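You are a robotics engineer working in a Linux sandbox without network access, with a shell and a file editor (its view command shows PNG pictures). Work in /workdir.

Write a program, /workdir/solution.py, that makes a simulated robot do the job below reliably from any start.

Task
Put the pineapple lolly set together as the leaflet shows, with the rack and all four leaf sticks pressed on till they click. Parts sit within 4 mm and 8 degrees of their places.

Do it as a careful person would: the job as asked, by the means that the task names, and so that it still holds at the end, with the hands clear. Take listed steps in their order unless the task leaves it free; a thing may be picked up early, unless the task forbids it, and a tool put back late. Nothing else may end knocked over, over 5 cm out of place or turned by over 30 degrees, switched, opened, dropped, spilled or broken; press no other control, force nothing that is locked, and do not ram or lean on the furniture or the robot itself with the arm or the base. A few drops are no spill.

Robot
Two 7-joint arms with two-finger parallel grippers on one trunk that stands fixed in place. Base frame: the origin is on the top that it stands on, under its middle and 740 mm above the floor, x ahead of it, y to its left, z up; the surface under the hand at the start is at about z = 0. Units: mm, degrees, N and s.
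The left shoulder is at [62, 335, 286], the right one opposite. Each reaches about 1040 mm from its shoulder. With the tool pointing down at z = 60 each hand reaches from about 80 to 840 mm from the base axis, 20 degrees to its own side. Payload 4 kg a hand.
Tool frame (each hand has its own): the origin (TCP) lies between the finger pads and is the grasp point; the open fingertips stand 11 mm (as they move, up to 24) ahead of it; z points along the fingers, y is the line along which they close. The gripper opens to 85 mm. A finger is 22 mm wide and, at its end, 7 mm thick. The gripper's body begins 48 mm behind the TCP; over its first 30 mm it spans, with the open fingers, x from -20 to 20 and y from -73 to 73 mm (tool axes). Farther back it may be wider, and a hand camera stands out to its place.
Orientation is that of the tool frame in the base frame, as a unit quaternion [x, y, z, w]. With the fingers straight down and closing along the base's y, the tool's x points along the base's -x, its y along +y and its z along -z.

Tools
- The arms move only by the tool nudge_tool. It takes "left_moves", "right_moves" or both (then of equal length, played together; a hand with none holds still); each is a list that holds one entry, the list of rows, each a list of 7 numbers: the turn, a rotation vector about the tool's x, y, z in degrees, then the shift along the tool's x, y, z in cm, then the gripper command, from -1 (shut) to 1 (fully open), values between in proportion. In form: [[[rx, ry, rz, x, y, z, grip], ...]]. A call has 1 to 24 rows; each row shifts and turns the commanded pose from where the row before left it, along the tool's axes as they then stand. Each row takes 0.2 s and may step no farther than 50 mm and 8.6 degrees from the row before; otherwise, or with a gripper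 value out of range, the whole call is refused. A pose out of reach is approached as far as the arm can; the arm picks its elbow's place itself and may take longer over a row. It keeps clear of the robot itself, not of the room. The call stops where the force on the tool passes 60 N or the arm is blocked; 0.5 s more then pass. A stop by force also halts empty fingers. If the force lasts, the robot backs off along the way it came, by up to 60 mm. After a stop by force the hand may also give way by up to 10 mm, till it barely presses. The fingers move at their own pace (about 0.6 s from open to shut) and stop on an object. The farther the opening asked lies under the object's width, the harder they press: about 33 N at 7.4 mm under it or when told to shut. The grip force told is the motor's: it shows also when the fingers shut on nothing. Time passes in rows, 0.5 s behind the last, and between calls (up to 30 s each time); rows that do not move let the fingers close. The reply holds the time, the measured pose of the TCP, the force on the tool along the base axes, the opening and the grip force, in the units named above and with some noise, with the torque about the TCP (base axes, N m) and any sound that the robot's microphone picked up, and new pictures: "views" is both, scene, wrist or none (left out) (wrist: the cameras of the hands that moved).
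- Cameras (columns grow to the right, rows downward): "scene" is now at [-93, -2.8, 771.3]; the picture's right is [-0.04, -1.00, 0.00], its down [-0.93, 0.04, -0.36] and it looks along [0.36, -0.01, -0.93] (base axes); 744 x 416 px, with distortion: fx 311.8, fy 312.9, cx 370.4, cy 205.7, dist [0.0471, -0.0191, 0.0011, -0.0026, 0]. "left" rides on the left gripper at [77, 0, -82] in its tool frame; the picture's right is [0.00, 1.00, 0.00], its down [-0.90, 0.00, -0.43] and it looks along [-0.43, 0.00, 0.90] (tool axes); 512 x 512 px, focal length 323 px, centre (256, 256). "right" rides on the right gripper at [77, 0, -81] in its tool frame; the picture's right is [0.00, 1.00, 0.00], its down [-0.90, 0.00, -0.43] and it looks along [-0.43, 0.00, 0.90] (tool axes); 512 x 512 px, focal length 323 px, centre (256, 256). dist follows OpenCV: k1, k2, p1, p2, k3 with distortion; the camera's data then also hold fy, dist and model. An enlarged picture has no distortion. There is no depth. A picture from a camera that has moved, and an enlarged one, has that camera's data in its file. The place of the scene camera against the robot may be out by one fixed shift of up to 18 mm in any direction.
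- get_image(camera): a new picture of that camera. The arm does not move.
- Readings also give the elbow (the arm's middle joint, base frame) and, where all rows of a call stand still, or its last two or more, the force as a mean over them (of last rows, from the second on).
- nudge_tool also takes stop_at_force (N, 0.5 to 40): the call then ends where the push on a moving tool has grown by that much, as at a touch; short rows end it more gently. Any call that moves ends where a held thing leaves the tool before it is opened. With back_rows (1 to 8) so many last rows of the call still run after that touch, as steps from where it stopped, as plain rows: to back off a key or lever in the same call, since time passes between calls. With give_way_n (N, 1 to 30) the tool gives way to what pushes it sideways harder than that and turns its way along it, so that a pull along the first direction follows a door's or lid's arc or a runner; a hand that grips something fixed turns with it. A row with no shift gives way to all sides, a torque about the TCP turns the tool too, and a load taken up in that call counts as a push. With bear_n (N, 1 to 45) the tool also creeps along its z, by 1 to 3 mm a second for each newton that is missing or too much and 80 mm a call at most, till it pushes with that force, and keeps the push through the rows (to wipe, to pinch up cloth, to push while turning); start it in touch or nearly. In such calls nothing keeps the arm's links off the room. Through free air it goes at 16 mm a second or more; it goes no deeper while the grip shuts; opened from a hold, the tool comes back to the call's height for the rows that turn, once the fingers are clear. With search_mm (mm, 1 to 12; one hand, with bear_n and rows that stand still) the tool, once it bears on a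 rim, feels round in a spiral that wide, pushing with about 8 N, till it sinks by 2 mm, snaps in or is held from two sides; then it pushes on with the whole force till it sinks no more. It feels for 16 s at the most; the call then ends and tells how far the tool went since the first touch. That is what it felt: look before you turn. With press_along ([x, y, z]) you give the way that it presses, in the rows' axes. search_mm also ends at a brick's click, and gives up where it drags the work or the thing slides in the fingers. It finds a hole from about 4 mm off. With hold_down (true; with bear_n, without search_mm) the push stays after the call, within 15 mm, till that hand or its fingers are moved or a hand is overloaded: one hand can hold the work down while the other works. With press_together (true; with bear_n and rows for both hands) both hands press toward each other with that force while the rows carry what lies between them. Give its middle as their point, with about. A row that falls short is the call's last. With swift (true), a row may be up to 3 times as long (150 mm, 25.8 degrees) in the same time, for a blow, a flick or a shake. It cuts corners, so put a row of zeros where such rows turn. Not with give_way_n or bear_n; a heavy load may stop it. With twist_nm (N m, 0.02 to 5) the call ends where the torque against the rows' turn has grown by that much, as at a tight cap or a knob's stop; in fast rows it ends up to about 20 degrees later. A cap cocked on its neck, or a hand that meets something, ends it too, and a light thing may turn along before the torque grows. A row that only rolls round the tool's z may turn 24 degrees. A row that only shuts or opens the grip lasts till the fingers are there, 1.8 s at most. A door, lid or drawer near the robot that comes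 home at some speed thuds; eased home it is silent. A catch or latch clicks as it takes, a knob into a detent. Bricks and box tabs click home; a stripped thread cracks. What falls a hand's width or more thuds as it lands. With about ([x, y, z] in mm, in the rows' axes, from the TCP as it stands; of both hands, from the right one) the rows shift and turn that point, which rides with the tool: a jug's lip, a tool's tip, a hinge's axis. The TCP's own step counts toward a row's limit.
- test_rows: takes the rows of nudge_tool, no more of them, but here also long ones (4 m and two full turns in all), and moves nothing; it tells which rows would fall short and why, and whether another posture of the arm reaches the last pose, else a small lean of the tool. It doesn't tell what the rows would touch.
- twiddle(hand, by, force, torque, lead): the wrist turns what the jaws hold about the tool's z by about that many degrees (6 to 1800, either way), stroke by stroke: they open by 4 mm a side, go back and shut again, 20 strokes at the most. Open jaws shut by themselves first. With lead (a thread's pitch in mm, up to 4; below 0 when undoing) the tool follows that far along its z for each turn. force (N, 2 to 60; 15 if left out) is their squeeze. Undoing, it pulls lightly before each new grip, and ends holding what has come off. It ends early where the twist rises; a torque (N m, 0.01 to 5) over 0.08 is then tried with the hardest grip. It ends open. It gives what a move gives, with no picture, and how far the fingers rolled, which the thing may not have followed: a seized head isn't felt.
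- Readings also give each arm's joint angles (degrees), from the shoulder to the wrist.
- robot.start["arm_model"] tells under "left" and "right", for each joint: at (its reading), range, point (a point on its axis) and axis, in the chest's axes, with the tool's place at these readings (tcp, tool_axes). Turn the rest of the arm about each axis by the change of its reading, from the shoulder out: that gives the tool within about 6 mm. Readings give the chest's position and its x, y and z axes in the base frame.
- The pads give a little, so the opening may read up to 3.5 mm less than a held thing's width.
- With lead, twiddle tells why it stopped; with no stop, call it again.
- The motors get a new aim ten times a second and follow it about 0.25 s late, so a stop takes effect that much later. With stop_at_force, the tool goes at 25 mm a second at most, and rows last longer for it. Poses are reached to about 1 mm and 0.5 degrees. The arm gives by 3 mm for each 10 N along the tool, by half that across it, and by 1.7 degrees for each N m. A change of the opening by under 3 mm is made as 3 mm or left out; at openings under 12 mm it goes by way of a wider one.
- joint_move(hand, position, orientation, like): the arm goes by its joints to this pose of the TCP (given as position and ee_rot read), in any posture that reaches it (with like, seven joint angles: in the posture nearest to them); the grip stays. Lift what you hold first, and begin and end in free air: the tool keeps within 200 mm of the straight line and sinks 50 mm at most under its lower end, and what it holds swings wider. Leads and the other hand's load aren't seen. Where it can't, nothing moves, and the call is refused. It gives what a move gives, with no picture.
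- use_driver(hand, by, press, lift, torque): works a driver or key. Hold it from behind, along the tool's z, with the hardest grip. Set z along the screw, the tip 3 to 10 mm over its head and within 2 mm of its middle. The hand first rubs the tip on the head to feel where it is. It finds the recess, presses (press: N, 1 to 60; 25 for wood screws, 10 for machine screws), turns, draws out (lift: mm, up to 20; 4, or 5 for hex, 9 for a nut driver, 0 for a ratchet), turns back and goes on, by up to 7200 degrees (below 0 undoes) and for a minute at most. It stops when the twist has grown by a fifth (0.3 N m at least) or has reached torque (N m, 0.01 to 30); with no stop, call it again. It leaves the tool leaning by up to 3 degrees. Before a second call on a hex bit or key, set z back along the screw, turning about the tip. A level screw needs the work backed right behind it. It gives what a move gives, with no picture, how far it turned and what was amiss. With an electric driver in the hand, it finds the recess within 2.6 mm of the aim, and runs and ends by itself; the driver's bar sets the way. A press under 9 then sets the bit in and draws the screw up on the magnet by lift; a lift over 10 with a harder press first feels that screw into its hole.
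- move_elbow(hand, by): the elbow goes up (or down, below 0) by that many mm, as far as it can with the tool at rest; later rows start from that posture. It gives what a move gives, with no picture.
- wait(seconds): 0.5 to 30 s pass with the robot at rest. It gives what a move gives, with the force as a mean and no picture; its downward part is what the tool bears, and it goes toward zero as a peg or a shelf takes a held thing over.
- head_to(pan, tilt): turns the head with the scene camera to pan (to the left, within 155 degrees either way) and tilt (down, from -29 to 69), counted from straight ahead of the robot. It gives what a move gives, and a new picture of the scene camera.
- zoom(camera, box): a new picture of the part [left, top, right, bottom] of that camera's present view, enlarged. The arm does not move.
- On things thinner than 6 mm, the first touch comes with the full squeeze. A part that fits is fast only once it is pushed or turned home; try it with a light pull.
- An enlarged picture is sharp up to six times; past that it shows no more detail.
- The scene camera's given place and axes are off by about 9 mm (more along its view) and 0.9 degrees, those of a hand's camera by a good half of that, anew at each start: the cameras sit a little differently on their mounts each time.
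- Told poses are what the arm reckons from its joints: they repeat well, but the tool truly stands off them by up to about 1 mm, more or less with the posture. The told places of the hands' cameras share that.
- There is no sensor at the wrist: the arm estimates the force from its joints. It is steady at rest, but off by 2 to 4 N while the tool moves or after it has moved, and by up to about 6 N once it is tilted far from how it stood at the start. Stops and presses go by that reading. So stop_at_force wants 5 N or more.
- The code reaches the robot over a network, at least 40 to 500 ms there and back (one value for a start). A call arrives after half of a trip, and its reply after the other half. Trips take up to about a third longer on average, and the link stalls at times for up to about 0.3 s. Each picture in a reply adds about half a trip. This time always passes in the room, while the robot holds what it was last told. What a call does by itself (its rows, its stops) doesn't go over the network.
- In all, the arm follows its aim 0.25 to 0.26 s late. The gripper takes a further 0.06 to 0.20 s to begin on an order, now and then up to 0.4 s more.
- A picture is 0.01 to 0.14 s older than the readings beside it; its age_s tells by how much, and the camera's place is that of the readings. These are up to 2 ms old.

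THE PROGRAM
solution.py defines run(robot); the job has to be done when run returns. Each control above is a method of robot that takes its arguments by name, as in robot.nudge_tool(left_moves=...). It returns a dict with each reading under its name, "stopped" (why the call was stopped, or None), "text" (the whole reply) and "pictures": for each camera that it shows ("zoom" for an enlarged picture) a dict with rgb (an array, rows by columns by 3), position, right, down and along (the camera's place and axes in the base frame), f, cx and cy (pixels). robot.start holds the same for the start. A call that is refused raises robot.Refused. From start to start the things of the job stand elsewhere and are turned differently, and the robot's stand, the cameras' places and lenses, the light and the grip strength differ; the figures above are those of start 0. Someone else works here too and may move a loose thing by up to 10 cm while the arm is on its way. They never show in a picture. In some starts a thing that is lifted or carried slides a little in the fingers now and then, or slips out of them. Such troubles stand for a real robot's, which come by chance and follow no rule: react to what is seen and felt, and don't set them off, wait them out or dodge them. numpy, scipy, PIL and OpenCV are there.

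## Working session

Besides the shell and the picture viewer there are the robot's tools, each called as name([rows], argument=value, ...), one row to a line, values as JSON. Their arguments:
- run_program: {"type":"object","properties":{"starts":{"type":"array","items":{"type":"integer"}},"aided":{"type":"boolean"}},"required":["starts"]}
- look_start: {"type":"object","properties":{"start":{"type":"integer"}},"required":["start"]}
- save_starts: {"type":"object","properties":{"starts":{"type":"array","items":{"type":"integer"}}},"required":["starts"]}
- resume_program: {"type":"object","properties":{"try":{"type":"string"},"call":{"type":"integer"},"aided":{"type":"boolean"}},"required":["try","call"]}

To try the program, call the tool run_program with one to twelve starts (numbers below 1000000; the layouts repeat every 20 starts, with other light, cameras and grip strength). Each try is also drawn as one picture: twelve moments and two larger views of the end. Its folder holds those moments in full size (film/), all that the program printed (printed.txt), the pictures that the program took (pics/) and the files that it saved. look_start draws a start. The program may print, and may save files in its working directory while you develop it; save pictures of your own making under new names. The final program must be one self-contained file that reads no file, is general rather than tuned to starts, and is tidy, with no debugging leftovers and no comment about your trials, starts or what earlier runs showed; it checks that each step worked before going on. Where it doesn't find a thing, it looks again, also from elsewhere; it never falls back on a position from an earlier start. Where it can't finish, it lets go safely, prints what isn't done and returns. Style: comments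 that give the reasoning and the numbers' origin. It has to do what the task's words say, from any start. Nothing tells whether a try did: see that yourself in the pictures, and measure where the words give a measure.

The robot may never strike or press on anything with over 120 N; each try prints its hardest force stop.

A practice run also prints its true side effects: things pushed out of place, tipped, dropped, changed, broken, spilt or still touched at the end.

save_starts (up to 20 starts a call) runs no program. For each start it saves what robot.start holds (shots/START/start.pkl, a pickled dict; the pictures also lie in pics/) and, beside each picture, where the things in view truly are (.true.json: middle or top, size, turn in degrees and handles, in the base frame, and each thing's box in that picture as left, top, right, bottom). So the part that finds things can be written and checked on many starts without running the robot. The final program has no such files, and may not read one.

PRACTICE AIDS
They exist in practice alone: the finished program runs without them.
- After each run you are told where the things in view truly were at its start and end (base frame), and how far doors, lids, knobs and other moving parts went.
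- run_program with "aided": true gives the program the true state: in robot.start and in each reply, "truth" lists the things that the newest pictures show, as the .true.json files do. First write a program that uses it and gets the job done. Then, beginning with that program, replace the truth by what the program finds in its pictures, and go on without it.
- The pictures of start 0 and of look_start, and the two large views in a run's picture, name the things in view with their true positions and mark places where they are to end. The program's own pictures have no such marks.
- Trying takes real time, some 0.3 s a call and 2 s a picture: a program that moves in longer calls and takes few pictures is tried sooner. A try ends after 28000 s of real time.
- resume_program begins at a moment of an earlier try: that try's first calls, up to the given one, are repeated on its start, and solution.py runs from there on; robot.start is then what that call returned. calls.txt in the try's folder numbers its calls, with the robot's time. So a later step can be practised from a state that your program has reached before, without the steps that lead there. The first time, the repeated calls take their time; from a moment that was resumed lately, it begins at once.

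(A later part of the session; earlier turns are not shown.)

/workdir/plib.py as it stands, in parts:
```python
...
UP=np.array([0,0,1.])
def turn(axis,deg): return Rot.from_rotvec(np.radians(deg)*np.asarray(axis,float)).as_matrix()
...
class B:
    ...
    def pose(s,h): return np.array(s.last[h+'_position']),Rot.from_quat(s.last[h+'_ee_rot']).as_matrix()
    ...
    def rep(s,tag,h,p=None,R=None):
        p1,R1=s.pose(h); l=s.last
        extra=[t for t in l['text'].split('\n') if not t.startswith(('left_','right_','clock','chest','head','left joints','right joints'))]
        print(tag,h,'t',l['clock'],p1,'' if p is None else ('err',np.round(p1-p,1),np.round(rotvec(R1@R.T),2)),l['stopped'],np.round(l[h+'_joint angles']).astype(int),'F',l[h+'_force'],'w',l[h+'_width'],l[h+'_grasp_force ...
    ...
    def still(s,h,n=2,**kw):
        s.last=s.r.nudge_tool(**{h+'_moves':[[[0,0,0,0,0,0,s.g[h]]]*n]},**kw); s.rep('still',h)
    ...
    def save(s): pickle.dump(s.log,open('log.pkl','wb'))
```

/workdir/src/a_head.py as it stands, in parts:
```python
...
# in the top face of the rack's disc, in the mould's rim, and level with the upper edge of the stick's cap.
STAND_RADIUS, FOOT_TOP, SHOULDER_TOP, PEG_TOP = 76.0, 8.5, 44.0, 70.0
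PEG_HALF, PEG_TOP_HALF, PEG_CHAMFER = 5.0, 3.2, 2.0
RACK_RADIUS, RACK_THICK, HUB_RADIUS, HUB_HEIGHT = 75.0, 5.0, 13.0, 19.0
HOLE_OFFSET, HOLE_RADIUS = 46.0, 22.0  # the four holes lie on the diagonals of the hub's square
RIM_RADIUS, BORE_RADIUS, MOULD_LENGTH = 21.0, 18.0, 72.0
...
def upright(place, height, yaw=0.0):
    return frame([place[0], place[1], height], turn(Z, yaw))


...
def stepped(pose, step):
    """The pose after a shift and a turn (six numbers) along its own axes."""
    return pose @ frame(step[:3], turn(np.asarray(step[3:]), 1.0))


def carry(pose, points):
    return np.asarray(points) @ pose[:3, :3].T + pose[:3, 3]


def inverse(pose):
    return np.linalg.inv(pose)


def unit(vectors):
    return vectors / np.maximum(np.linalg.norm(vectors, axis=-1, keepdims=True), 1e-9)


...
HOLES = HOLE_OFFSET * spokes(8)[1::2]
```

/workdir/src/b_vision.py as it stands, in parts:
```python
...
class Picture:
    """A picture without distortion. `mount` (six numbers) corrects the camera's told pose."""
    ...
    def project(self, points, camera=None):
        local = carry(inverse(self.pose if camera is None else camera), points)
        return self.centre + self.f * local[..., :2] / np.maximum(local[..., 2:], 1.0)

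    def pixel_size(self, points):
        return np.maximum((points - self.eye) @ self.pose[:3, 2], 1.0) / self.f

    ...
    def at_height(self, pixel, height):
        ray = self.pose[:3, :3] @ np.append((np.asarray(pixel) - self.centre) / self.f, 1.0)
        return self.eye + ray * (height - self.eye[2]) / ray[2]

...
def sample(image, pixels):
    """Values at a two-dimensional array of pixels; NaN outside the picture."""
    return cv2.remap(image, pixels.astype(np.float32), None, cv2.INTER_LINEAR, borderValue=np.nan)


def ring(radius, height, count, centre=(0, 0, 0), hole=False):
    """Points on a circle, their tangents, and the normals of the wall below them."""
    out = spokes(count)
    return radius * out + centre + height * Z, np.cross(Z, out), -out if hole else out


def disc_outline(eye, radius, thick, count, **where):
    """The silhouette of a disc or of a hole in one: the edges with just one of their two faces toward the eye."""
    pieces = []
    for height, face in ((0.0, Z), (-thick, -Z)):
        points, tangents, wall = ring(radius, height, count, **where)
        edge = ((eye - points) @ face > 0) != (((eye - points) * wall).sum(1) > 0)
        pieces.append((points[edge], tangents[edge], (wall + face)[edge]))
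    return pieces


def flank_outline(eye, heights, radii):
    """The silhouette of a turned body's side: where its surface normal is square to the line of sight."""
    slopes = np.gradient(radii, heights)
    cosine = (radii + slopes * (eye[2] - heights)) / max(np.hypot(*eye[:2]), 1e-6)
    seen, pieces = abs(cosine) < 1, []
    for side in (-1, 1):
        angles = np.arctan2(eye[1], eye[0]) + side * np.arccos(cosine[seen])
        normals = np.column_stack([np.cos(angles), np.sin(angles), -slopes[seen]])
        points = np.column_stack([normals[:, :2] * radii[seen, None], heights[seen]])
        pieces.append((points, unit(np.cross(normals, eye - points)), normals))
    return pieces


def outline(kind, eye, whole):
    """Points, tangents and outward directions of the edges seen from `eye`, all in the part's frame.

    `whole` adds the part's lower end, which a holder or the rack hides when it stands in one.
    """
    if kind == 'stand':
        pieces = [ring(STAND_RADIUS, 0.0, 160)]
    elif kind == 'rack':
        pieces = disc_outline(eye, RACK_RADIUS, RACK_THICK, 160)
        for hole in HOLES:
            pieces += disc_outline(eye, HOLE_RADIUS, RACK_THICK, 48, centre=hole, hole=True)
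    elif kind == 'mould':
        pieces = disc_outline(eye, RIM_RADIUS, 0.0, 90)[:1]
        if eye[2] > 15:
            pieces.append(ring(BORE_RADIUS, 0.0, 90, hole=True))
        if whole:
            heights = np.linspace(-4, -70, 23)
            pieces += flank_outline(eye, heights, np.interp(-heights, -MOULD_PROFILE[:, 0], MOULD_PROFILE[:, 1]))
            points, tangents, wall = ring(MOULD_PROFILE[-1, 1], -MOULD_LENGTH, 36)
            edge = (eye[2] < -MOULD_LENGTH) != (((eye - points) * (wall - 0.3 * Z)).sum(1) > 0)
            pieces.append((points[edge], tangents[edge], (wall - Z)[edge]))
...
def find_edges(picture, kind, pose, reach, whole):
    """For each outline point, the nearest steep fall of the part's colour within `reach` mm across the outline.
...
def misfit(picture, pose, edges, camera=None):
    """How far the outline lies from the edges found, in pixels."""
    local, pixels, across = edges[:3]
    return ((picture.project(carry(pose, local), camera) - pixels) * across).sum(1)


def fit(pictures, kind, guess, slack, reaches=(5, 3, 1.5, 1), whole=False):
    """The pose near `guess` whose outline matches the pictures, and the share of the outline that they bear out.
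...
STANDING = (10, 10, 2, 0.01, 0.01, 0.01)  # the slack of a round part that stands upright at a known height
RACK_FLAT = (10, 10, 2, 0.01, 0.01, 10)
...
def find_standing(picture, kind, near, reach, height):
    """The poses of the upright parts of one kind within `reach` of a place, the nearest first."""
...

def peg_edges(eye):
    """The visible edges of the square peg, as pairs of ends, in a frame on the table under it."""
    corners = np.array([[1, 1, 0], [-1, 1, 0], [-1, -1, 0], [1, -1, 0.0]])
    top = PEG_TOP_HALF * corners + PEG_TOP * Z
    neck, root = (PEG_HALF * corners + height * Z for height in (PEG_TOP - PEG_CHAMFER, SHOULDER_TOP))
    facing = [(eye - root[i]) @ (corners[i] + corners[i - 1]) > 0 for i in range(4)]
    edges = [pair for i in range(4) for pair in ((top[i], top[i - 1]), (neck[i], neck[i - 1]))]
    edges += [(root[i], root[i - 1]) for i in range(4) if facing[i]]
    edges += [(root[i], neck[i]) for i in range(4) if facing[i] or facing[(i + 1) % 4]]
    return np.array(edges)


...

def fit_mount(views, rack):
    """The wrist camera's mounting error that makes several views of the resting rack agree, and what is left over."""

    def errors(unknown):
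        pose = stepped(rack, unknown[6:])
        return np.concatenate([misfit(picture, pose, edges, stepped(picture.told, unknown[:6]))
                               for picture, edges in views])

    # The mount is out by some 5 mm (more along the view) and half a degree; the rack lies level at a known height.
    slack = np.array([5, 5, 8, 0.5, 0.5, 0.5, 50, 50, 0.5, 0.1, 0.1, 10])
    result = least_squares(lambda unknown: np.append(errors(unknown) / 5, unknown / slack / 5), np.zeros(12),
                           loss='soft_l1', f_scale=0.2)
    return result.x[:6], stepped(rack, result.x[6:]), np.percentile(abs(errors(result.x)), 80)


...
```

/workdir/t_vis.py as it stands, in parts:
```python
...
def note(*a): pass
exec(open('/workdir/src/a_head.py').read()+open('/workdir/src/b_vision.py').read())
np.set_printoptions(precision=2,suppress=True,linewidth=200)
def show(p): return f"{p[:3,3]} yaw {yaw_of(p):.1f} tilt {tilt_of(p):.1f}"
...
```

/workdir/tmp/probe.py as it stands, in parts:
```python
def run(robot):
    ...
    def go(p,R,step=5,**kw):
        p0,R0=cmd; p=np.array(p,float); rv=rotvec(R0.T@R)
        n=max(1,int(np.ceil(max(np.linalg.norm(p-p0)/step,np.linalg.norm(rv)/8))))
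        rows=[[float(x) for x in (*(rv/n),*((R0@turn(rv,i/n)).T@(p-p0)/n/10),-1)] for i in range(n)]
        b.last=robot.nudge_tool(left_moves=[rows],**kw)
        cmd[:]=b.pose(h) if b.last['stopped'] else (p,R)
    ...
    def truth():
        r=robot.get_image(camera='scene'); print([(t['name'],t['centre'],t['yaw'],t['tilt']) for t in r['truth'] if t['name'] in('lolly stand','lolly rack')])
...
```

resume_program(try="010_start9", call=37, aided=true)

```text
start 9: the program ran to its end; ended at 189 s after 98 calls; force stops 0; side effects: lolly rack is still touched; picture: runs/011_start9/film.png
truly, at the start (base frame, mm): lolly stand middle [274.0, 7.0, 35.0], turned -94.0 degrees; lolly mould middle [178.0, 267.0, 40.0], turned -92.0 degrees; lolly mould middle [174.0, 177.0, 40.0], turned -92.0 degrees; lolly mould middle [180.0, -177.0, 40.0], turned -90.0 degrees; lolly mould middle [179.0, -267.0, 40.0], turned -90.0 degrees; lolly rack middle [308.0, 217.0, 16.0], turned -77.0 degrees; leaf stick middle [360.0, -163.0, 56.0], turned -90.0 degrees; leaf stick middle [359.0, -283.0, 56.0], turned -90.0 degrees; leaf stick middle [282.0, -163.0, 56.0], turned -90.0 degrees; leaf stick middle [281.0, -283.0, 56.0], turned -90.0 degrees; leaflet middle [536.0, -10.0, 133.0], turned -89.0 degrees; baking tray middle [270.0, -222.0, 29.0], turned -90.0 degrees
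truly, at the end (base frame, mm): lolly stand middle [273.0, 8.0, 35.0], turned -95.0 degrees; lolly mould middle [178.0, 267.0, 40.0], turned -92.0 degrees; lolly mould middle [174.0, 177.0, 40.0], turned -92.0 degrees; lolly mould middle [180.0, -177.0, 40.0], turned -90.0 degrees; lolly mould middle [179.0, -267.0, 40.0], turned -90.0 degrees; lolly rack middle [274.0, 5.0, 85.0], turned -95.0 degrees; leaf stick middle [360.0, -163.0, 56.0], turned -90.0 degrees; leaf stick middle [359.0, -283.0, 56.0], turned -90.0 degrees; leaf stick middle [282.0, -163.0, 56.0], turned -90.0 degrees; leaf stick middle [281.0, -283.0, 56.0], turned -90.0 degrees; baking tray middle [266.0, 218.0, 6.0], turned -92.0 degrees; baking tray middle [270.0, -222.0, 29.0], turned -90.0 degrees; leaflet middle [536.0, -10.0, 133.0], turned -89.0 degrees
[('lolly stand', [274.0, 7.0, 35.0], -94.0, 0), ('lolly rack', [275.0, 6.0, 88.0], -96.0, 0)]
try 274.4 6.4 1.5 from [274.2   6.2 104.6] end [274.1   6.4  91.9] dyaw 1.4 F [-1.4, -0.3, -0.5] IN False
try 274.4 6.4 0 from [275.1   5.8 104.1] end [274.6   5.7 100.2] dyaw 0.3 F [-1.7, 0.2, -0.4]  False
try 274.4 6.4 3 from [275.    6.7 105.4] end [274.6   6.9  91.9] dyaw 2.7 F [-1.0, 0.6, 0.1] IN False
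try 274.4 6.4 -1.5 from [273.6   6.3 105.1] end [273.9   6.7  92.1] dyaw -1.6 F [-2.2, 0.6, -0.7] IN False
try 274.4 6.4 4.5 from [274.2   6.3 104.6] end [273.8   6.7  91.6] dyaw 4.2 F [-1.3, -0.2, -0.2] IN False
try 274.4 6.4 -3 from [274.2   5.8 104.7] end [273.9   6.4 100.3] dyaw -3.4 F [-1.7, -0.2, -0.7]  False
try 274.4 6.4 6 from [275.    6.2 105.4] end [273.9   6.7 100.3] dyaw 6.1 F [-1.1, -0.4, -0.9]  False
[('lolly stand', [273.0, 7.0, 35.0], -95.0, 0), ('lolly rack', [274.0, 7.0, 85.0], -90.0, 0)]
try 275.2 6.4 1.5 from [275.3   6.6 104.7] end [274.5   6.  100.1] dyaw 1.7 F [-1.4, 0.8, 0.3]  False
try 273.6 6.4 1.5 from [273.7   6.  105.2] end [273.7   6.3  92.5] dyaw 1.3 F [-0.6, -0.6, -0.5] IN False
try 274.4 7.2 1.5 from [273.6   6.1 104.8] end [273.9   7.1  92.2] dyaw 1.1 F [-0.1, 0.4, -0.2] IN False
try 274.4 5.6 1.5 from [275.2   5.7 104.8] end [274.2   6.1 100.3] dyaw 1.3 F [-1.0, 0.6, 0.8]  False
try 276 6.4 1.5 from [276.3   6.4 104.7] end [275.1   6.2 100.9] dyaw 1.6 F [-2.7, 0.5, 1.1]  False
try 272.8 6.4 1.5 from [272.6   6.5 104.5] end [273.4   6.4  92.2] dyaw 1.6 F [-1.6, -0.1, 0.3] IN False
try 274.4 8 1.5 from [274.    8.  104.8] end [273.8   8.   92. ] dyaw 1.6 F [-1.0, 0.7, -0.1] IN False
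try 274.4 4.8 1.5 from [273.8   4.7 105.1] end [274.1   4.6 102.1] dyaw 1.6 F [-1.4, 1.3, 0.0]  False
try 277 6.4 1.5 from [277.1   6.2 104.9] end [276.9   6.  102.2] dyaw 1.6 F [-0.3, 1.4, -1.3]  False
try 274.4 4 1.5 from [274.6   3.8 104.9] end [274.7   3.9 102. ] dyaw 1.1 F [-0.5, 2.0, -0.1]  False
[('lolly stand', [273.0, 8.0, 35.0], -95.0, 0), ('lolly rack', [274.0, 4.0, 85.0], -95.0, 0)]
```

```bash
cd /workdir && python3 - <<'E'
s=open('tmp/probe.py').read()
i=s.index("    truth()\n    for dy")
s=s[:i]+'''
    def search(x,y,dy,mm=3,n=6):
        R=turn(UP,dy)@R0
        go([x,y,105],R)
        go([x,y,92],R,1,stop_at_force=6)
        p=b.pose(h)[0]; print('touch',x,y,dy,p)
        if p[2]>96:
            b.last=robot.nudge_tool(left_moves=[[[0,0,0,0,0,0,-1]]*2],bear_n=n,search_mm=mm)
            b.rep('search',h); print(b.last['text'][-400:] if x==276 else '')
            b.still(h,2)
            cmd[:]=b.pose(h)
        truth()
        if b.pose(h)[0][2]<80: return True
        for _ in range(3): 
            go([cmd[0][0],cmd[0][1],105],R); cmd[:]=b.pose(h)
        print('up',b.pose(h)[0])
    truth()
    for a in ((276,5,0),(272,9,3),(275.5,8.5,5)):
        if search(*a): break
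'''
open('tmp/probe2.py','w').write(s)
E
cat plib.py tmp/model9.py tmp/probe2.py > solution.py
```

```text
(no output)
```

resume_program(try="010_start9", call=37, aided=true)

```text
start 9: the program ran to its end; ended at 76 s after 6 calls; force stops 0; side effects: lolly rack is still touched; picture: runs/012_start9/film.png
truly, at the start (base frame, mm): lolly stand middle [274.0, 7.0, 35.0], turned -94.0 degrees; lolly mould middle [178.0, 267.0, 40.0], turned -92.0 degrees; lolly mould middle [174.0, 177.0, 40.0], turned -92.0 degrees; lolly mould middle [180.0, -177.0, 40.0], turned -90.0 degrees; lolly mould middle [179.0, -267.0, 40.0], turned -90.0 degrees; lolly rack middle [308.0, 217.0, 16.0], turned -77.0 degrees; leaf stick middle [360.0, -163.0, 56.0], turned -90.0 degrees; leaf stick middle [359.0, -283.0, 56.0], turned -90.0 degrees; leaf stick middle [282.0, -163.0, 56.0], turned -90.0 degrees; leaf stick middle [281.0, -283.0, 56.0], turned -90.0 degrees; leaflet middle [536.0, -10.0, 133.0], turned -89.0 degrees; baking tray middle [270.0, -222.0, 29.0], turned -90.0 degrees
truly, at the end (base frame, mm): lolly stand middle [274.0, 6.0, 35.0], turned -95.0 degrees; lolly mould middle [178.0, 267.0, 40.0], turned -92.0 degrees; lolly mould middle [174.0, 177.0, 40.0], turned -92.0 degrees; lolly mould middle [180.0, -177.0, 40.0], turned -90.0 degrees; lolly mould middle [179.0, -267.0, 40.0], turned -90.0 degrees; lolly rack middle [274.0, 6.0, 56.0], turned -96.0 degrees; leaf stick middle [360.0, -163.0, 56.0], turned -90.0 degrees; leaf stick middle [359.0, -283.0, 56.0], turned -90.0 degrees; leaf stick middle [282.0, -163.0, 56.0], turned -90.0 degrees; leaf stick middle [281.0, -283.0, 56.0], turned -90.0 degrees; baking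 tray middle [266.0, 218.0, 6.0], turned -92.0 degrees; baking tray middle [270.0, -222.0, 29.0], turned -90.0 degrees; leaflet middle [536.0, -10.0, 133.0], turned -89.0 degrees
[('lolly stand', [274.0, 7.0, 35.0], -94.0, 0), ('lolly rack', [275.0, 6.0, 88.0], -96.0, 0)]
touch 276 5 0 [275.7   5.  100.8]
search left t 74.0 [275.    5.3  76.2]  stopped in row 2 (left hand): it sank and bears again, or is held from two sides; the commanded pose is now the measured one [ 46  32 -14 115  12  35 111] F [-0.9, -1.3, -0.7] w 25.5 22.4 ['the left tool went since the first touch: [-0.8, 0.4, -24.6]', 'heard: snap', 'stopped in row 2 (left hand): it sank and bears again, or is held from two sides; the commanded pose is now the measured one']
40.9, 705.9]
left joints allow a turn about the tool's z of: [120.0, -360.0]
the left tool went since the first touch: [-0.8, 0.4, -24.6]
chest position: [0.2, 0.0, 286.0]
chest axes: [[1.0, 0.0, 0.0], [0.0, 1.0, 0.0], [0.0, 0.0, 1.0]]
head pan, tilt: [8.0, 63.0]
heard: snap
stopped in row 2 (left hand): it sank and bears again, or is held from two sides; the commanded pose is now the measured one
still left t 75.2 [275.    5.3  76.2]  None [ 46  32 -14 115  12  35 111] F [-1.2, -1.0, -1.0] w 25.5 22.2 []
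[('lolly stand', [274.0, 6.0, 35.0], -95.0, 0), ('lolly rack', [274.0, 6.0, 56.0], -96.0, 0)]
```

```bash
cd /workdir && cat > t_peg.py <<'E'
from t_vis import *
from PIL import Image
def load(path,mount):
    d=json.load(open(path+'.json')); d['rgb']=np.array(Image.open(path+'.png').convert('RGB')); return Picture(d,mount)
if __name__=='__main__':
    mount=np.array([2.92,-2.12,9.13,-.3,.74,.06])
    P=[load('runs/010_start9/pics/'+n,mount) for n in ('025_zoom','029_zoom','041_zoom')]
    # hand-read corners in the 520 px montage
    def M(pts,ox,oy,p): return (np.array(pts,float)-[ox,oy])*p.size[0]/520
    print(P[0].size)
    # top corners, neck corners, root corners; order by looking
    obs=[]
    A=dict(top=[(246,294),(309,281),(320,339),(257,354)],neck=[(217,273),(324,248),(345,346),(239,371)],root=[(204,193),(301,172),None,None])
    Bq=dict(top=[(743,319),(780,284),(821,317),(785,354)],neck=[(709,320),(778,248),(857,314),(787,382)],root=[None,(782,158),(854,216),None])
    C=dict(top=[(226,721),(295,727),(290,808),(221,802)],neck=[(206,695),(320,707),(310,838),(199,826)],root=[None,None,(308,856),(211,847)])
    views=[(P[0],A,0,0),(P[1],Bq,520,0),(P[2],C,0,520)]
    corners=np.array([[1,1,0],[-1,1,0],[-1,-1,0],[1,-1,0.]])
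    def res(u,info=False):
        th,h,ch,top,sh=u[:5]; out=[]
        for k,(p,D,ox,oy) in enumerate(views):
            pose=upright(u[5+3*k:7+3*k],0,u[7+3*k])
            for name,(hh,z) in dict(top=(th,top),neck=(h,top-ch),root=(h,sh)).items():
                px=p.project(carry(pose,hh*corners+z*Z))
                for o in D[name]:
                    if o is None: continue
                    o=M(o,ox,oy,p); j=np.linalg.norm(px-o,axis=1).argmin(); out+=list(px[j]-o)
        out+=[(top-70)*10]
        return np.array(out)
    u=np.r_[3.2,5,2,70,44,[274,6.5,86]*3]
    r=least_squares(res,u); print(r.x, np.abs(r.fun).max(), np.std(r.fun))
E
python3 t_peg.py
```

```text
[512 512]
[  2.89   5.     1.14  70.    44.84 274.45   6.89  85.5  274.07   6.48  85.39 274.03   6.16  86.05] 4.7444091629832315 1.5636839997270227
```

```bash
cd /workdir && cat >> t_peg.py <<'E'
    print(r.fun[:-1].reshape(-1,2).round(1).T)
    for k in range(3):
        def r1(v):
            u=np.r_[v[:5],[274,6.5,86]*3]; u[5+3*k:8+3*k]=v[5:]
            e=res(u); n=[20,20,20]; return np.r_[e[20*k:20*k+20],e[-1]]
        q=least_squares(r1,np.r_[3,5,3,70,44,r.x[5+3*k:8+3*k]]); print(q.x,np.std(q.fun), P[k].eye)
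E
python3 t_peg.py
```

```text
[512 512]
[  2.89   5.     1.14  70.    44.84 274.45   6.89  85.5  274.07   6.48  85.39 274.03   6.16  86.05] 4.7444091629832315 1.5636839997270227
[[-0.5 -1.4 -0.6  1.1  0.4  0.7 -0.4  0.7  0.7 -0.8 -3.3  0.1  4.5 -0.  -0.2  0.5 -0.3 -0.2  0.3 -1.6  1.1 -1.  -1.3  2.  -1.3  0.3  0.4 -0.6  0.1  0.5]
 [-0.2 -1.1 -1.6 -3.1  0.4  1.2  2.4  0.6  1.3  0.3  3.2 -2.7  1.5  4.7 -1.5 -0.7 -2.  -1.  -1.4 -0.1  2.2  3.2 -0.7 -1.4 -1.2 -1.   0.1  0.7 -0.8 -1.5]]
[  2.96   5.04   1.85  70.    44.2  274.6    6.88  85.5 ] 0.6345305155336369 [208.06  10.75 238.33]
[  2.62   5.01   0.47  70.    45.55 273.92   6.37  85.48] 0.6286131243708618 [208.8  -39.93 237.76]
[  3.02   5.     2.18  70.    42.69 273.97   6.14  86.02] 0.5338624194040128 [289.47   9.46 225.35]
```

```bash
cd /workdir && cat > t_peg2.py <<'E'
from t_vis import *
from t_peg import load
corners=np.array([[1,1,0],[-1,1,0],[-1,-1,0],[1,-1,0.]])
def edges(d,eye):
    th,h,ch,top,sh=d
    T,N,R=th*corners+top*Z,h*corners+(top-ch)*Z,h*corners+sh*Z
    facing=[(eye-R[i])@(corners[i]+corners[i-1])>0 for i in range(4)]
    e=[p for i in range(4) for p in ((T[i],T[i-1]),(N[i],N[i-1]),(T[i],N[i]))]
    e+=[(R[i],R[i-1]) for i in range(4) if facing[i]]
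    e+=[(R[i],N[i]) for i in range(4) if facing[i] or facing[(i+1)%4]]
    return np.array(e)
def meas(p,pose,d,reach,eye):
    ends=p.project(carry(pose,edges(d,eye))); run=ends[:,1]-ends[:,0]; ac=unit(run)[:,::-1]*[1,-1]
    size=p.pixel_size(pose[:3,3]+60*Z); offs=np.arange(-reach/size-3,reach/size+3,.25)
    im=np.log(p.level['stand']+5); out=[]
    for i in range(len(ends)):
        for a,b in ((.12,.5),(.5,.88)):
            pts=ends[i,0]+np.linspace(a,b,16)[:,None]*run[i]
            prof=np.nanmean(sample(im,pts[:,None]+offs[None,:,None]*ac[i]),0)
            g=abs(gaussian_filter1d(prof,4,order=1,mode='nearest'))*4*(abs(offs)<reach/size)
            j=g.argmax(); out.append((i,(a+b)/2,pts.mean(0)+offs[j]*ac[i],ac[i],g[j]))
    return out
mount=np.array([2.92,-2.12,9.13,-.3,.74,.06])
P=[load('runs/010_start9/pics/'+n,mount) for n in ('025_zoom','029_zoom','041_zoom')]
u=np.r_[3,5,2,70,44,274.55,6.88,85.5,274.0,6.4,85.5,274,6.15,86]
eyes=[carry(inverse(upright([274,6.5],0,85.5)),p.eye) for p in P]
for reach in (.7,.5,.3,.3):
    ms=[meas(p,upright(u[5+3*k:7+3*k],0,u[7+3*k]),u[:5],reach,eyes[k]) for k,p in enumerate(P)]
    def res(u):
        out=[]
        for k,p in enumerate(P):
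            ends=p.project(carry(upright(u[5+3*k:7+3*k],0,u[7+3*k]),edges(u[:5],eyes[k])))
            out+=[(ends[i,0]+t*(ends[i,1]-ends[i,0])-px)@ac*min(1,g/.01) for i,t,px,ac,g in ms[k]]
        return np.r_[out,10*(u[3]-70)]
    r=least_squares(res,u,loss='cauchy',f_scale=.5); u=r.x; print(u,np.median(abs(r.fun)))
print(np.array([m[4] for m in ms[1]])*100)
ims=[]
for k,p in enumerate(P):
    im=cv2.cvtColor(cv2.normalize(p.level['stand'],None,0,255,cv2.NORM_MINMAX).astype(np.uint8),cv2.COLOR_GRAY2BGR)
    for e in p.project(carry(upright(u[5+3*k:7+3*k],0,u[7+3*k]),edges(u[:5],eyes[k]))):
        for q in e: cv2.circle(im,tuple(np.round(q).astype(int).tolist()),1,(0,0,255),-1)
    ims.append(im[130:400,150:380])
cv2.imwrite('tmp/m.png',cv2.resize(np.hstack(ims),None,fx=1.6,fy=1.6))
E
python3 t_peg2.py
```

```text
[  3.04   5.09   2.07  70.    43.79 274.59   6.81  86.01 274.53   6.75  85.86 273.98   6.13  85.86] 0.09410007416326484
[  3.04   5.09   2.04  70.    43.76 274.59   6.81  85.99 274.52   6.75  85.91 273.98   6.13  85.86] 0.0908631107153151
[  3.04   5.09   2.07  70.    43.76 274.6    6.81  85.99 274.53   6.75  85.91 273.98   6.13  85.85] 0.08010684159062582
[  3.05   5.09   2.07  70.    43.78 274.6    6.81  86.02 274.52   6.75  85.91 273.98   6.13  85.84] 0.07478221772060158
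[ 3.    2.58  4.45  4.22  6.65  6.11  3.66  3.67  0.13  0.22  6.82  6.82  3.37  3.98  3.16  2.63  6.59  5.68 10.6  10.25 12.84  9.93  9.02  8.43  8.78  8.46  3.93  1.82  8.06  6.27 11.1   9.37 12.32
  9.25]
```

View /workdir/tmp/m.png

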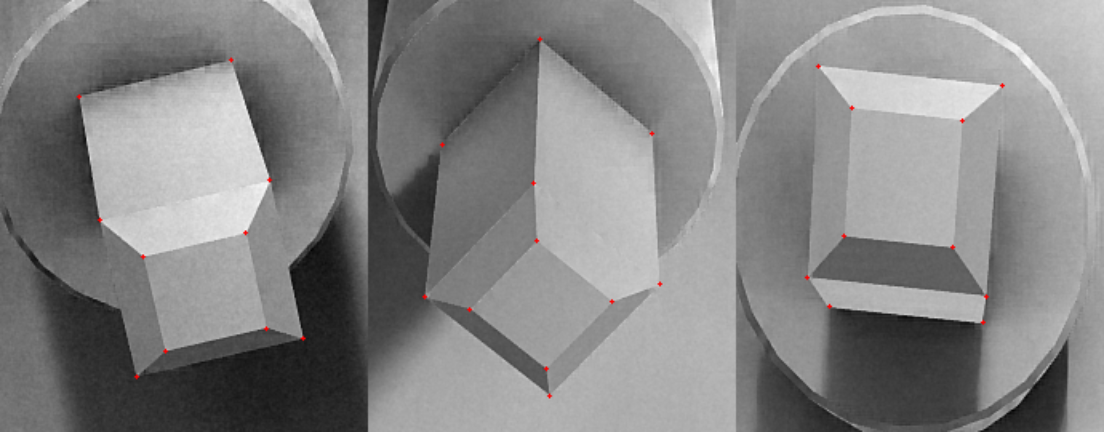

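```bash
cd /workdir && cat > t_rack.py <<'E'
from t_vis import *
import t_vis as V
from t_peg import load
mount=np.array([2.92,-2.12,9.13,-.3,.74,.06])
names=['009','013','015','019','022','031','034']
P=[load(f'runs/010_start9/pics/{n}_left',mount) for n in names]
for p in P: print(p.eye)
rack=upright([308.3,217.1],10.3,13.2)
V.RACK_THICK=6.0
E=[find_edges(p,'rack',fit([p],'rack',rack,RACK_FLAT)[0],1.0,False) for p in P]
def remap(local,d):
    R,th,ho,hr=d; out=local.copy(); r=np.linalg.norm(local[:,:2],axis=1); outer=r>74
    out[:,2]=np.where(local[:,2]<-1,-th,0); out[outer,:2]*=R/75
    c=HOLES[np.linalg.norm(local[:,None]-HOLES,axis=2).argmin(1)]
    out[~outer,:2]=(c*ho/46+(local-c)*hr/22)[~outer,:2]; return out
def res(u):
    pose=upright(u[6:8],u[8],u[9])
    return np.concatenate([misfit(p,pose,(remap(e[0],u[10:]),e[1],e[2]),stepped(p.told,u[:6])) for p,e in zip(P,E)])
r=least_squares(res,np.r_[mount,308.3,217.1,10.3,13.2,75,6,46,22],loss='cauchy',f_scale=.4); print(r.x,np.percentile(abs(r.fun),[50,80]))
E
python3 t_rack.py
```

```text
[239.8  190.51 238.15]
[215.19 201.97 295.15]
[285.62 157.52 242.65]
[369.42 160.61 247.56]
[346.87 234.7  260.57]
[233.38 196.04 238.15]
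[236.21 195.63 134.35]
[  3.41  -2.37   9.86  -0.32   0.65  -0.06 308.29 217.05   9.59  13.3   74.91   2.96  46.04  21.81] [0.16 0.31]
```

```bash
cd /workdir && cat >> t_rack.py <<'E'
for th in (2,3,4,5):
    V.RACK_THICK=th; V.HOLE_RADIUS=21.85
    for p in P: p.pose=stepped(p.told,r.x[:6])
    fs=[fit([p],'rack',upright(r.x[6:8],r.x[8],r.x[9]),RACK_FLAT) for p in P]
    E=[find_edges(p,'rack',f[0],1.0,False) for p,f in zip(P,fs)]
    q=least_squares(res,np.r_[r.x[:10],75,th,46,22.15],loss='cauchy',f_scale=.4); print(th,q.x,np.percentile(abs(q.fun),[50,80]),np.array([f[1] for f in fs]))
E
python3 t_rack.py | tail -4; python3 -c "
from PIL import Image
a=Image.open('/workdir/runs/010_start9/pics/034_left.png'); b=Image.open('/workdir/runs/010_start9/pics/022_left.png').crop((128,100,384,356)).resize((512,512),Image.BICUBIC)
m=Image.new('RGB',(1024,512)); m.paste(a,(0,0)); m.paste(b,(512,0)); m.save('/workdir/tmp/m.jpg',quality=92)"
```

```text
2 [  3.41  -2.51  10.28  -0.33   0.65  -0.05 308.27 217.05   9.39  13.3   74.83   1.89  45.98  21.9 ] [0.16 0.32] [0.94 1.   0.98 0.99 0.99 0.93 0.67]
3 [  3.43  -2.45  10.05  -0.33   0.65  -0.05 308.26 217.05   9.5   13.29  74.87   2.31  46.01  21.93] [0.16 0.31] [0.96 1.   0.97 0.9  0.92 0.96 0.65]
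4 [  3.43  -2.41   9.92  -0.33   0.65  -0.06 308.27 217.05   9.57  13.3   74.9    2.58  46.03  21.95] [0.16 0.33] [0.95 1.   0.92 0.84 0.88 0.95 0.74]
5 [  3.43  -2.39   9.88  -0.33   0.65  -0.05 308.27 217.05   9.58  13.3   74.91   2.73  46.04  21.96] [0.16 0.31] [0.87 0.91 0.86 0.79 0.82 0.88 0.79]
```

View /workdir/tmp/m.jpg

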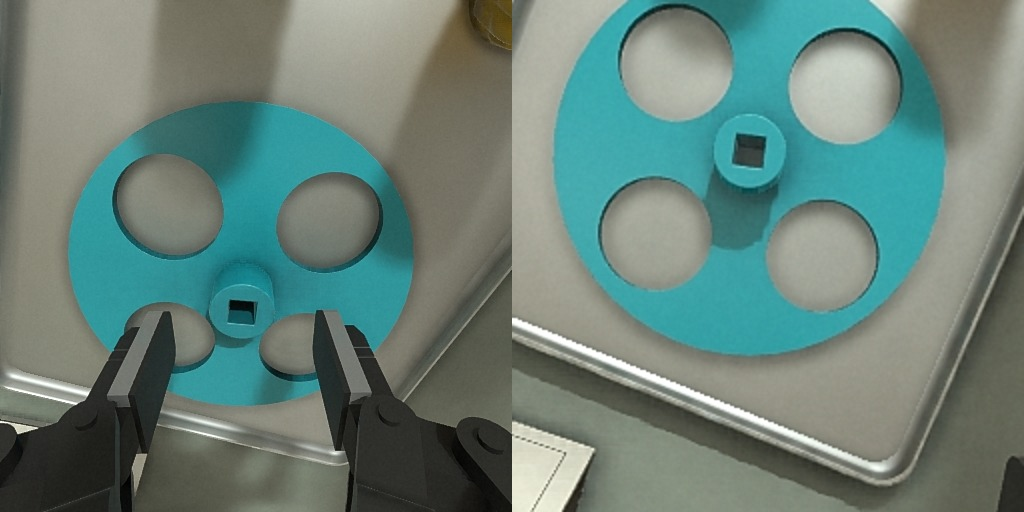

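```bash
cd /workdir && cat >> t_rack.py <<'E'
orig=V.disc_outline
V.disc_outline=lambda *a,**k: orig(*a,**k)[:1]
fs=[fit([p],'rack',upright(r.x[6:8],r.x[8],r.x[9]),RACK_FLAT) for p in P]
E=[find_edges(p,'rack',f[0],1.0,False) for p,f in zip(P,fs)]
q=least_squares(res,np.r_[r.x[:10],75,th,46,22.15],loss='cauchy',f_scale=.4); print('top',q.x,np.percentile(abs(q.fun),[50,80]),np.array([f[1] for f in fs]))
V.HOLE_RADIUS=21.9; V.RACK_RADIUS=74.9
for n in (5,7):
  for h in (9,10):
    E=[find_edges(p,'rack',f[0],1.0,False) for p,f in zip(P,fs)]
    m,rk,lo=fit_mount(list(zip(P,E))[:n],upright([308,217],h,13)); print(n,h,m,show(rk),lo)
E
python3 t_rack.py | tail -5
```

```text
top [   3.47   -2.39   10.33   -0.31    0.64   -0.03  308.33  217.05    9.37   13.27   74.82 -381.5    45.97   21.92] [0.12 0.24] [1.   1.   1.   1.   1.   1.   0.87]
5 9 [ 3.13 -2.2   9.83 -0.29  0.71  0.  ] [308.33 217.05   9.55] yaw 13.3 tilt 0.0 0.20821063289563393
5 10 [ 3.11 -2.13  9.7  -0.28  0.7   0.03] [308.34 217.04   9.69] yaw 13.2 tilt 0.0 0.21062385360176966
7 9 [ 3.52 -2.45 10.03 -0.33  0.62 -0.03] [308.32 217.09   9.53] yaw 13.3 tilt 0.2 0.25879206265115695
7 10 [ 3.53 -2.37  9.92 -0.32  0.62 -0.02] [308.33 217.09   9.65] yaw 13.3 tilt 0.2 0.2605439780440152
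```

```bash
cd /workdir && cat > t_rel.py <<'E'
from t_vis import *
import t_vis as V
from t_peg import load
orig=V.disc_outline
V.disc_outline=lambda *a,**k: orig(*a,**k)[:1]
V.HOLE_RADIUS=21.9; V.RACK_RADIUS=74.85
for mount in ([2.92,-2.12,9.13,-.3,.74,.06],[3.13,-2.2,9.83,-0.29,0.71,0.],[3.47,-2.39,10.33,-0.31,0.64,-0.03]):
    mount=np.array(mount)
    for n,g in (('040',[363.9,7.45,126.8]),('045',[274.6,5.9,82.7]),('024',None),('028',None)):
        p=load(f'runs/010_start9/pics/{n}_left',mount)
        if g: r,s=fit([p],'rack',upright(g,g[2],-5.5),(6,6,6,8,8,8)); print(n,'rack',show(r),round(s,2),end='  ')
        r,s=fit([p],'stand',upright([274,6.5],9),STANDING,reaches=(3,1.5,1,1)); print('stand',show(r),round(s,2))
E
python3 t_rel.py
```

```text
040 rack [363.75   7.45 127.  ] yaw -5.5 tilt 0.2 0.8  stand [274.23   6.05   9.52] yaw -0.0 tilt 0.0 0.54
045 rack [274.48   5.86  82.88] yaw -5.5 tilt 0.2 0.8  stand [274.03   6.52   9.63] yaw -0.0 tilt 0.0 0.39
stand [273.93   6.6    9.76] yaw -0.0 tilt 0.0 1.0
stand [273.93   6.19   9.44] yaw -0.0 tilt 0.0 1.0
040 rack [363.96   7.62 126.32] yaw -5.5 tilt 0.3 0.8  stand [274.41   6.02   8.87] yaw 0.0 tilt 0.0 0.54
045 rack [274.69   6.04  82.21] yaw -5.5 tilt 0.2 0.8  stand [274.23   6.59   8.95] yaw 0.0 tilt 0.0 0.38
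stand [274.1    6.57   9.05] yaw -0.0 tilt 0.0 1.0
stand [274.06   6.34   8.76] yaw 0.0 tilt 0.0 1.0
040 rack [364.04   7.83 125.82] yaw -5.5 tilt 0.3 0.8  stand [274.53   6.05   8.34] yaw 0.0 tilt 0.0 0.54
045 rack [274.76   6.24  81.7 ] yaw -5.5 tilt 0.3 0.8  stand [274.33   6.66   8.44] yaw 0.0 tilt 0.0 0.38
stand [274.22   6.53   8.52] yaw 0.0 tilt 0.0 1.0
stand [274.16   6.42   8.28] yaw 0.0 tilt 0.0 1.0
```

```bash
cd /workdir && python3 - <<'E'
import re
def sub(f,a,b,n=1):
    s=open(f).read(); assert s.count(a)>=1,(f,a); open(f,'w').write(s.replace(a,b) if n==0 else s.replace(a,b,n))
sub('src/a_head.py','5.0, 3.2, 2.0','5.0, 3.0, 2.0')
sub('src/a_head.py','76.0, 8.5, 44.0','76.0, 9.0, 44.0')
sub('src/a_head.py','= 75.0, 5.0, 13.0','= 74.9, 5.0, 13.0')
sub('src/a_head.py','46.0, 22.0  #','46.0, 21.9  #')
s=open('src/b_vision.py').read()
i,j=s.index('def disc_outline'),s.index('def flank_outline')
s=s[:i]+'''def disc_outline(eye, radius, thick, count, **where):
    """The silhouette of a disc or of a hole in one: the edges with just one of their two faces toward the eye.

    With no thickness, only the top face's edges are given: a wall in deep shade blurs the lower ones.
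    """
    pieces = []
    for height, face in ((0.0, Z), (-thick, -Z))[:2 if thick else 1]:
        points, tangents, wall = ring(radius, height, count, **where)
        edge = ((eye - points) @ face > 0) != (((eye - points) * wall).sum(1) > 0)
        pieces.append((points[edge], tangents[edge], (wall + face)[edge]))
    return pieces


'''+s[j:]
s=s.replace('disc_outline(eye, RACK_RADIUS, RACK_THICK, 160)','disc_outline(eye, RACK_RADIUS, 0.0, 160)').replace('disc_outline(eye, HOLE_RADIUS, RACK_THICK, 48','disc_outline(eye, HOLE_RADIUS, 0.0, 64').replace('0.0, 90)[:1]','0.0, 90)')
i,j=s.index('def peg_edges'),s.index('def fit_mount')
s=s[:i]+'''def peg_edges(picture, pose, eye):
    """The visible edges of the square peg as pairs of pixels, and their lengths. `eye` decides what is visible."""
    corners = np.array([[1, 1, 0], [-1, 1, 0], [-1, -1, 0], [1, -1, 0.0]])
    top = PEG_TOP_HALF * corners + (PEG_TOP - FOOT_TOP) * Z
    neck, root = (PEG_HALF * corners + (height - FOOT_TOP) * Z for height in (PEG_TOP - PEG_CHAMFER, SHOULDER_TOP))
    facing = [(eye - root[i]) @ (corners[i] + corners[i - 1]) > 0 for i in range(4)]
    edges = [pair for i in range(4) for pair in ((top[i], top[i - 1]), (neck[i], neck[i - 1]), (top[i], neck[i]))]
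    edges += [(root[i], root[i - 1]) for i in range(4) if facing[i]]
    edges += [(root[i], neck[i]) for i in range(4) if facing[i] or facing[(i + 1) % 4]]
    return picture.project(carry(pose, edges))


def points_along(ends, shares):
    return ends[:, :1] + np.asarray(shares)[None, :, None] * (ends[:, 1:] - ends[:, :1])


def find_peg(picture, place):
    """The stand's pose from an enlarged picture of its peg, and the share of the peg's edges that bear it out.

    The peg is white on white, so its edges are faint and of either sign: the slope across each is averaged along it.
    A search through all turns, with the slopes capped so that no hard shadow outvotes the rest, precedes the fit.
    """
    size = picture.pixel_size(np.append(place[:2], PEG_TOP))
    bright = np.log(picture.level['stand'] + 5)
    slopes = [cv2.Sobel(cv2.GaussianBlur(bright, (0, 0), 0.2 / size), cv2.CV_32F, *order) / (8 * size)
              for order in ((1, 0), (0, 1))]
    shifts = np.dstack(np.meshgrid(*[np.arange(-2.0, 2.1, 0.2) / size] * 2)).reshape(-1, 1, 2)
    trials = []
    for yaw in np.arange(0, 90, 2.0):
        pose = upright(place, FOOT_TOP, yaw)
        ends = peg_edges(picture, pose, carry(inverse(pose), picture.eye))
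        run, along = ends[:, 1] - ends[:, 0], points_along(ends, np.linspace(0.08, 0.92, 12)).reshape(1, -1, 2)
        dx, dy = (np.nan_to_num(sample(slope, along + shifts)).reshape(len(shifts), -1, 12) for slope in slopes)
        strength = np.tanh(abs(np.median(dx * unit(run)[:, 1:] - dy * unit(run)[:, :1], axis=2)) / 0.08)
        scores = strength @ np.minimum(np.linalg.norm(run, axis=1) * size, 10)
        top = picture.project(np.append(place[:2], PEG_TOP)) + shifts[scores.argmax(), 0]
        trials.append((scores.max(), *picture.at_height(top, PEG_TOP)[:2], yaw))
    found = np.array(max(trials)[1:])
    eye = carry(inverse(upright(found, FOOT_TOP, found[2])), picture.eye)
    edges_at = lambda values: peg_edges(picture, upright(values, FOOT_TOP, values[2]), eye)
    for reach in (0.7, 0.5, 0.3):
        ends = edges_at(found)
        across = np.repeat(unit(ends[:, 1] - ends[:, 0])[:, ::-1] * [1, -1], 2, axis=0)  # each edge in two halves
        halves = points_along(ends, np.linspace(0.12, 0.88, 32)).reshape(-1, 16, 2)
        offsets = np.arange(-reach / size - 3, reach / size + 3, 0.25)
        pixels = halves[:, :, None] + offsets[:, None] * across[:, None, None]
        profile = sample(bright, pixels.reshape(-1, len(offsets), 2)).reshape(-1, 16, len(offsets)).mean(1)
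        steep = np.nan_to_num(abs(gaussian_filter1d(profile, 4, order=1, mode='nearest'))) * (abs(offsets) < reach / size)
        seen = halves.mean(1) + offsets[steep.argmax(1), None] * across
        weights = np.minimum(steep.max(1) / 0.0025, 1)  # full from a slope of 1 % a pixel
        errors = lambda values: size * ((points_along(edges_at(values), (0.304, 0.696)).reshape(-1, 2) - seen) * across).sum(1)
        found = least_squares(lambda values: weights * errors(values), found, loss='cauchy', f_scale=0.08).x
    return upright(found, FOOT_TOP, found[2]), (weights * (abs(errors(found)) < 0.12)).mean()


'''+s[j:]
open('src/b_vision.py','w').write(s)
E
cat > t_peg3.py <<'E'
from t_vis import *
from t_peg import load
mount=np.array([3.13,-2.2,9.83,-0.29,0.71,0.])
for n in ('025_zoom','029_zoom','041_zoom'):
    p=load('runs/010_start9/pics/'+n,mount); t=time.time(); r,s=find_peg(p,np.array([274,6.5])); print(show(r),s,time.time()-t)
    r,s=find_peg(p,np.array([279,9.5])); print('  bad',show(r),s)
c=np.load('tmp/cal9.npy'); mount=np.r_[c[3:6],-c[:3]]
L=pickle.load(open('runs/003_start9/log.pkl','rb'))
for i in (0,2,4):
    P=Picture(L[i]['pic'],mount); s=find_standing(P,'stand',np.array([280,0]),60,FOOT_TOP)[0]
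    r,q=find_peg(Picture(L[i+1]['pic'],mount),s[:2,3]); print(show(s),show(r),q)
E
python3 t_peg3.py
```

```text
[274.52   6.88   9.  ] yaw 86.0 tilt 0.0 0.9690636 0.2022705078125
  bad [280.39  10.01   9.  ] yaw 25.1 tilt 0.0 0.2920816
[274.34   6.77   9.  ] yaw 86.0 tilt 0.0 0.9466367 0.19034457206726074
  bad [276.46   7.97   9.  ] yaw 84.2 tilt 0.0 0.27787468
[274.26   6.21   9.  ] yaw 86.0 tilt 0.0 0.9117647 0.18489742279052734
  bad [278.73  11.73   9.  ] yaw 49.7 tilt 0.0 0.30162948
[274.3    6.19   8.77] yaw 0.0 tilt 0.0 [274.46   6.4    9.  ] yaw 85.4 tilt 0.0 0.93333334
[273.85   6.41   9.22] yaw -0.0 tilt 0.0 [274.32   6.31   9.  ] yaw 85.4 tilt 0.0 0.9117647
[274.01   6.35   8.98] yaw -0.0 tilt 0.0 [274.31   6.7    9.  ] yaw 85.5 tilt 0.0 0.83495665
```

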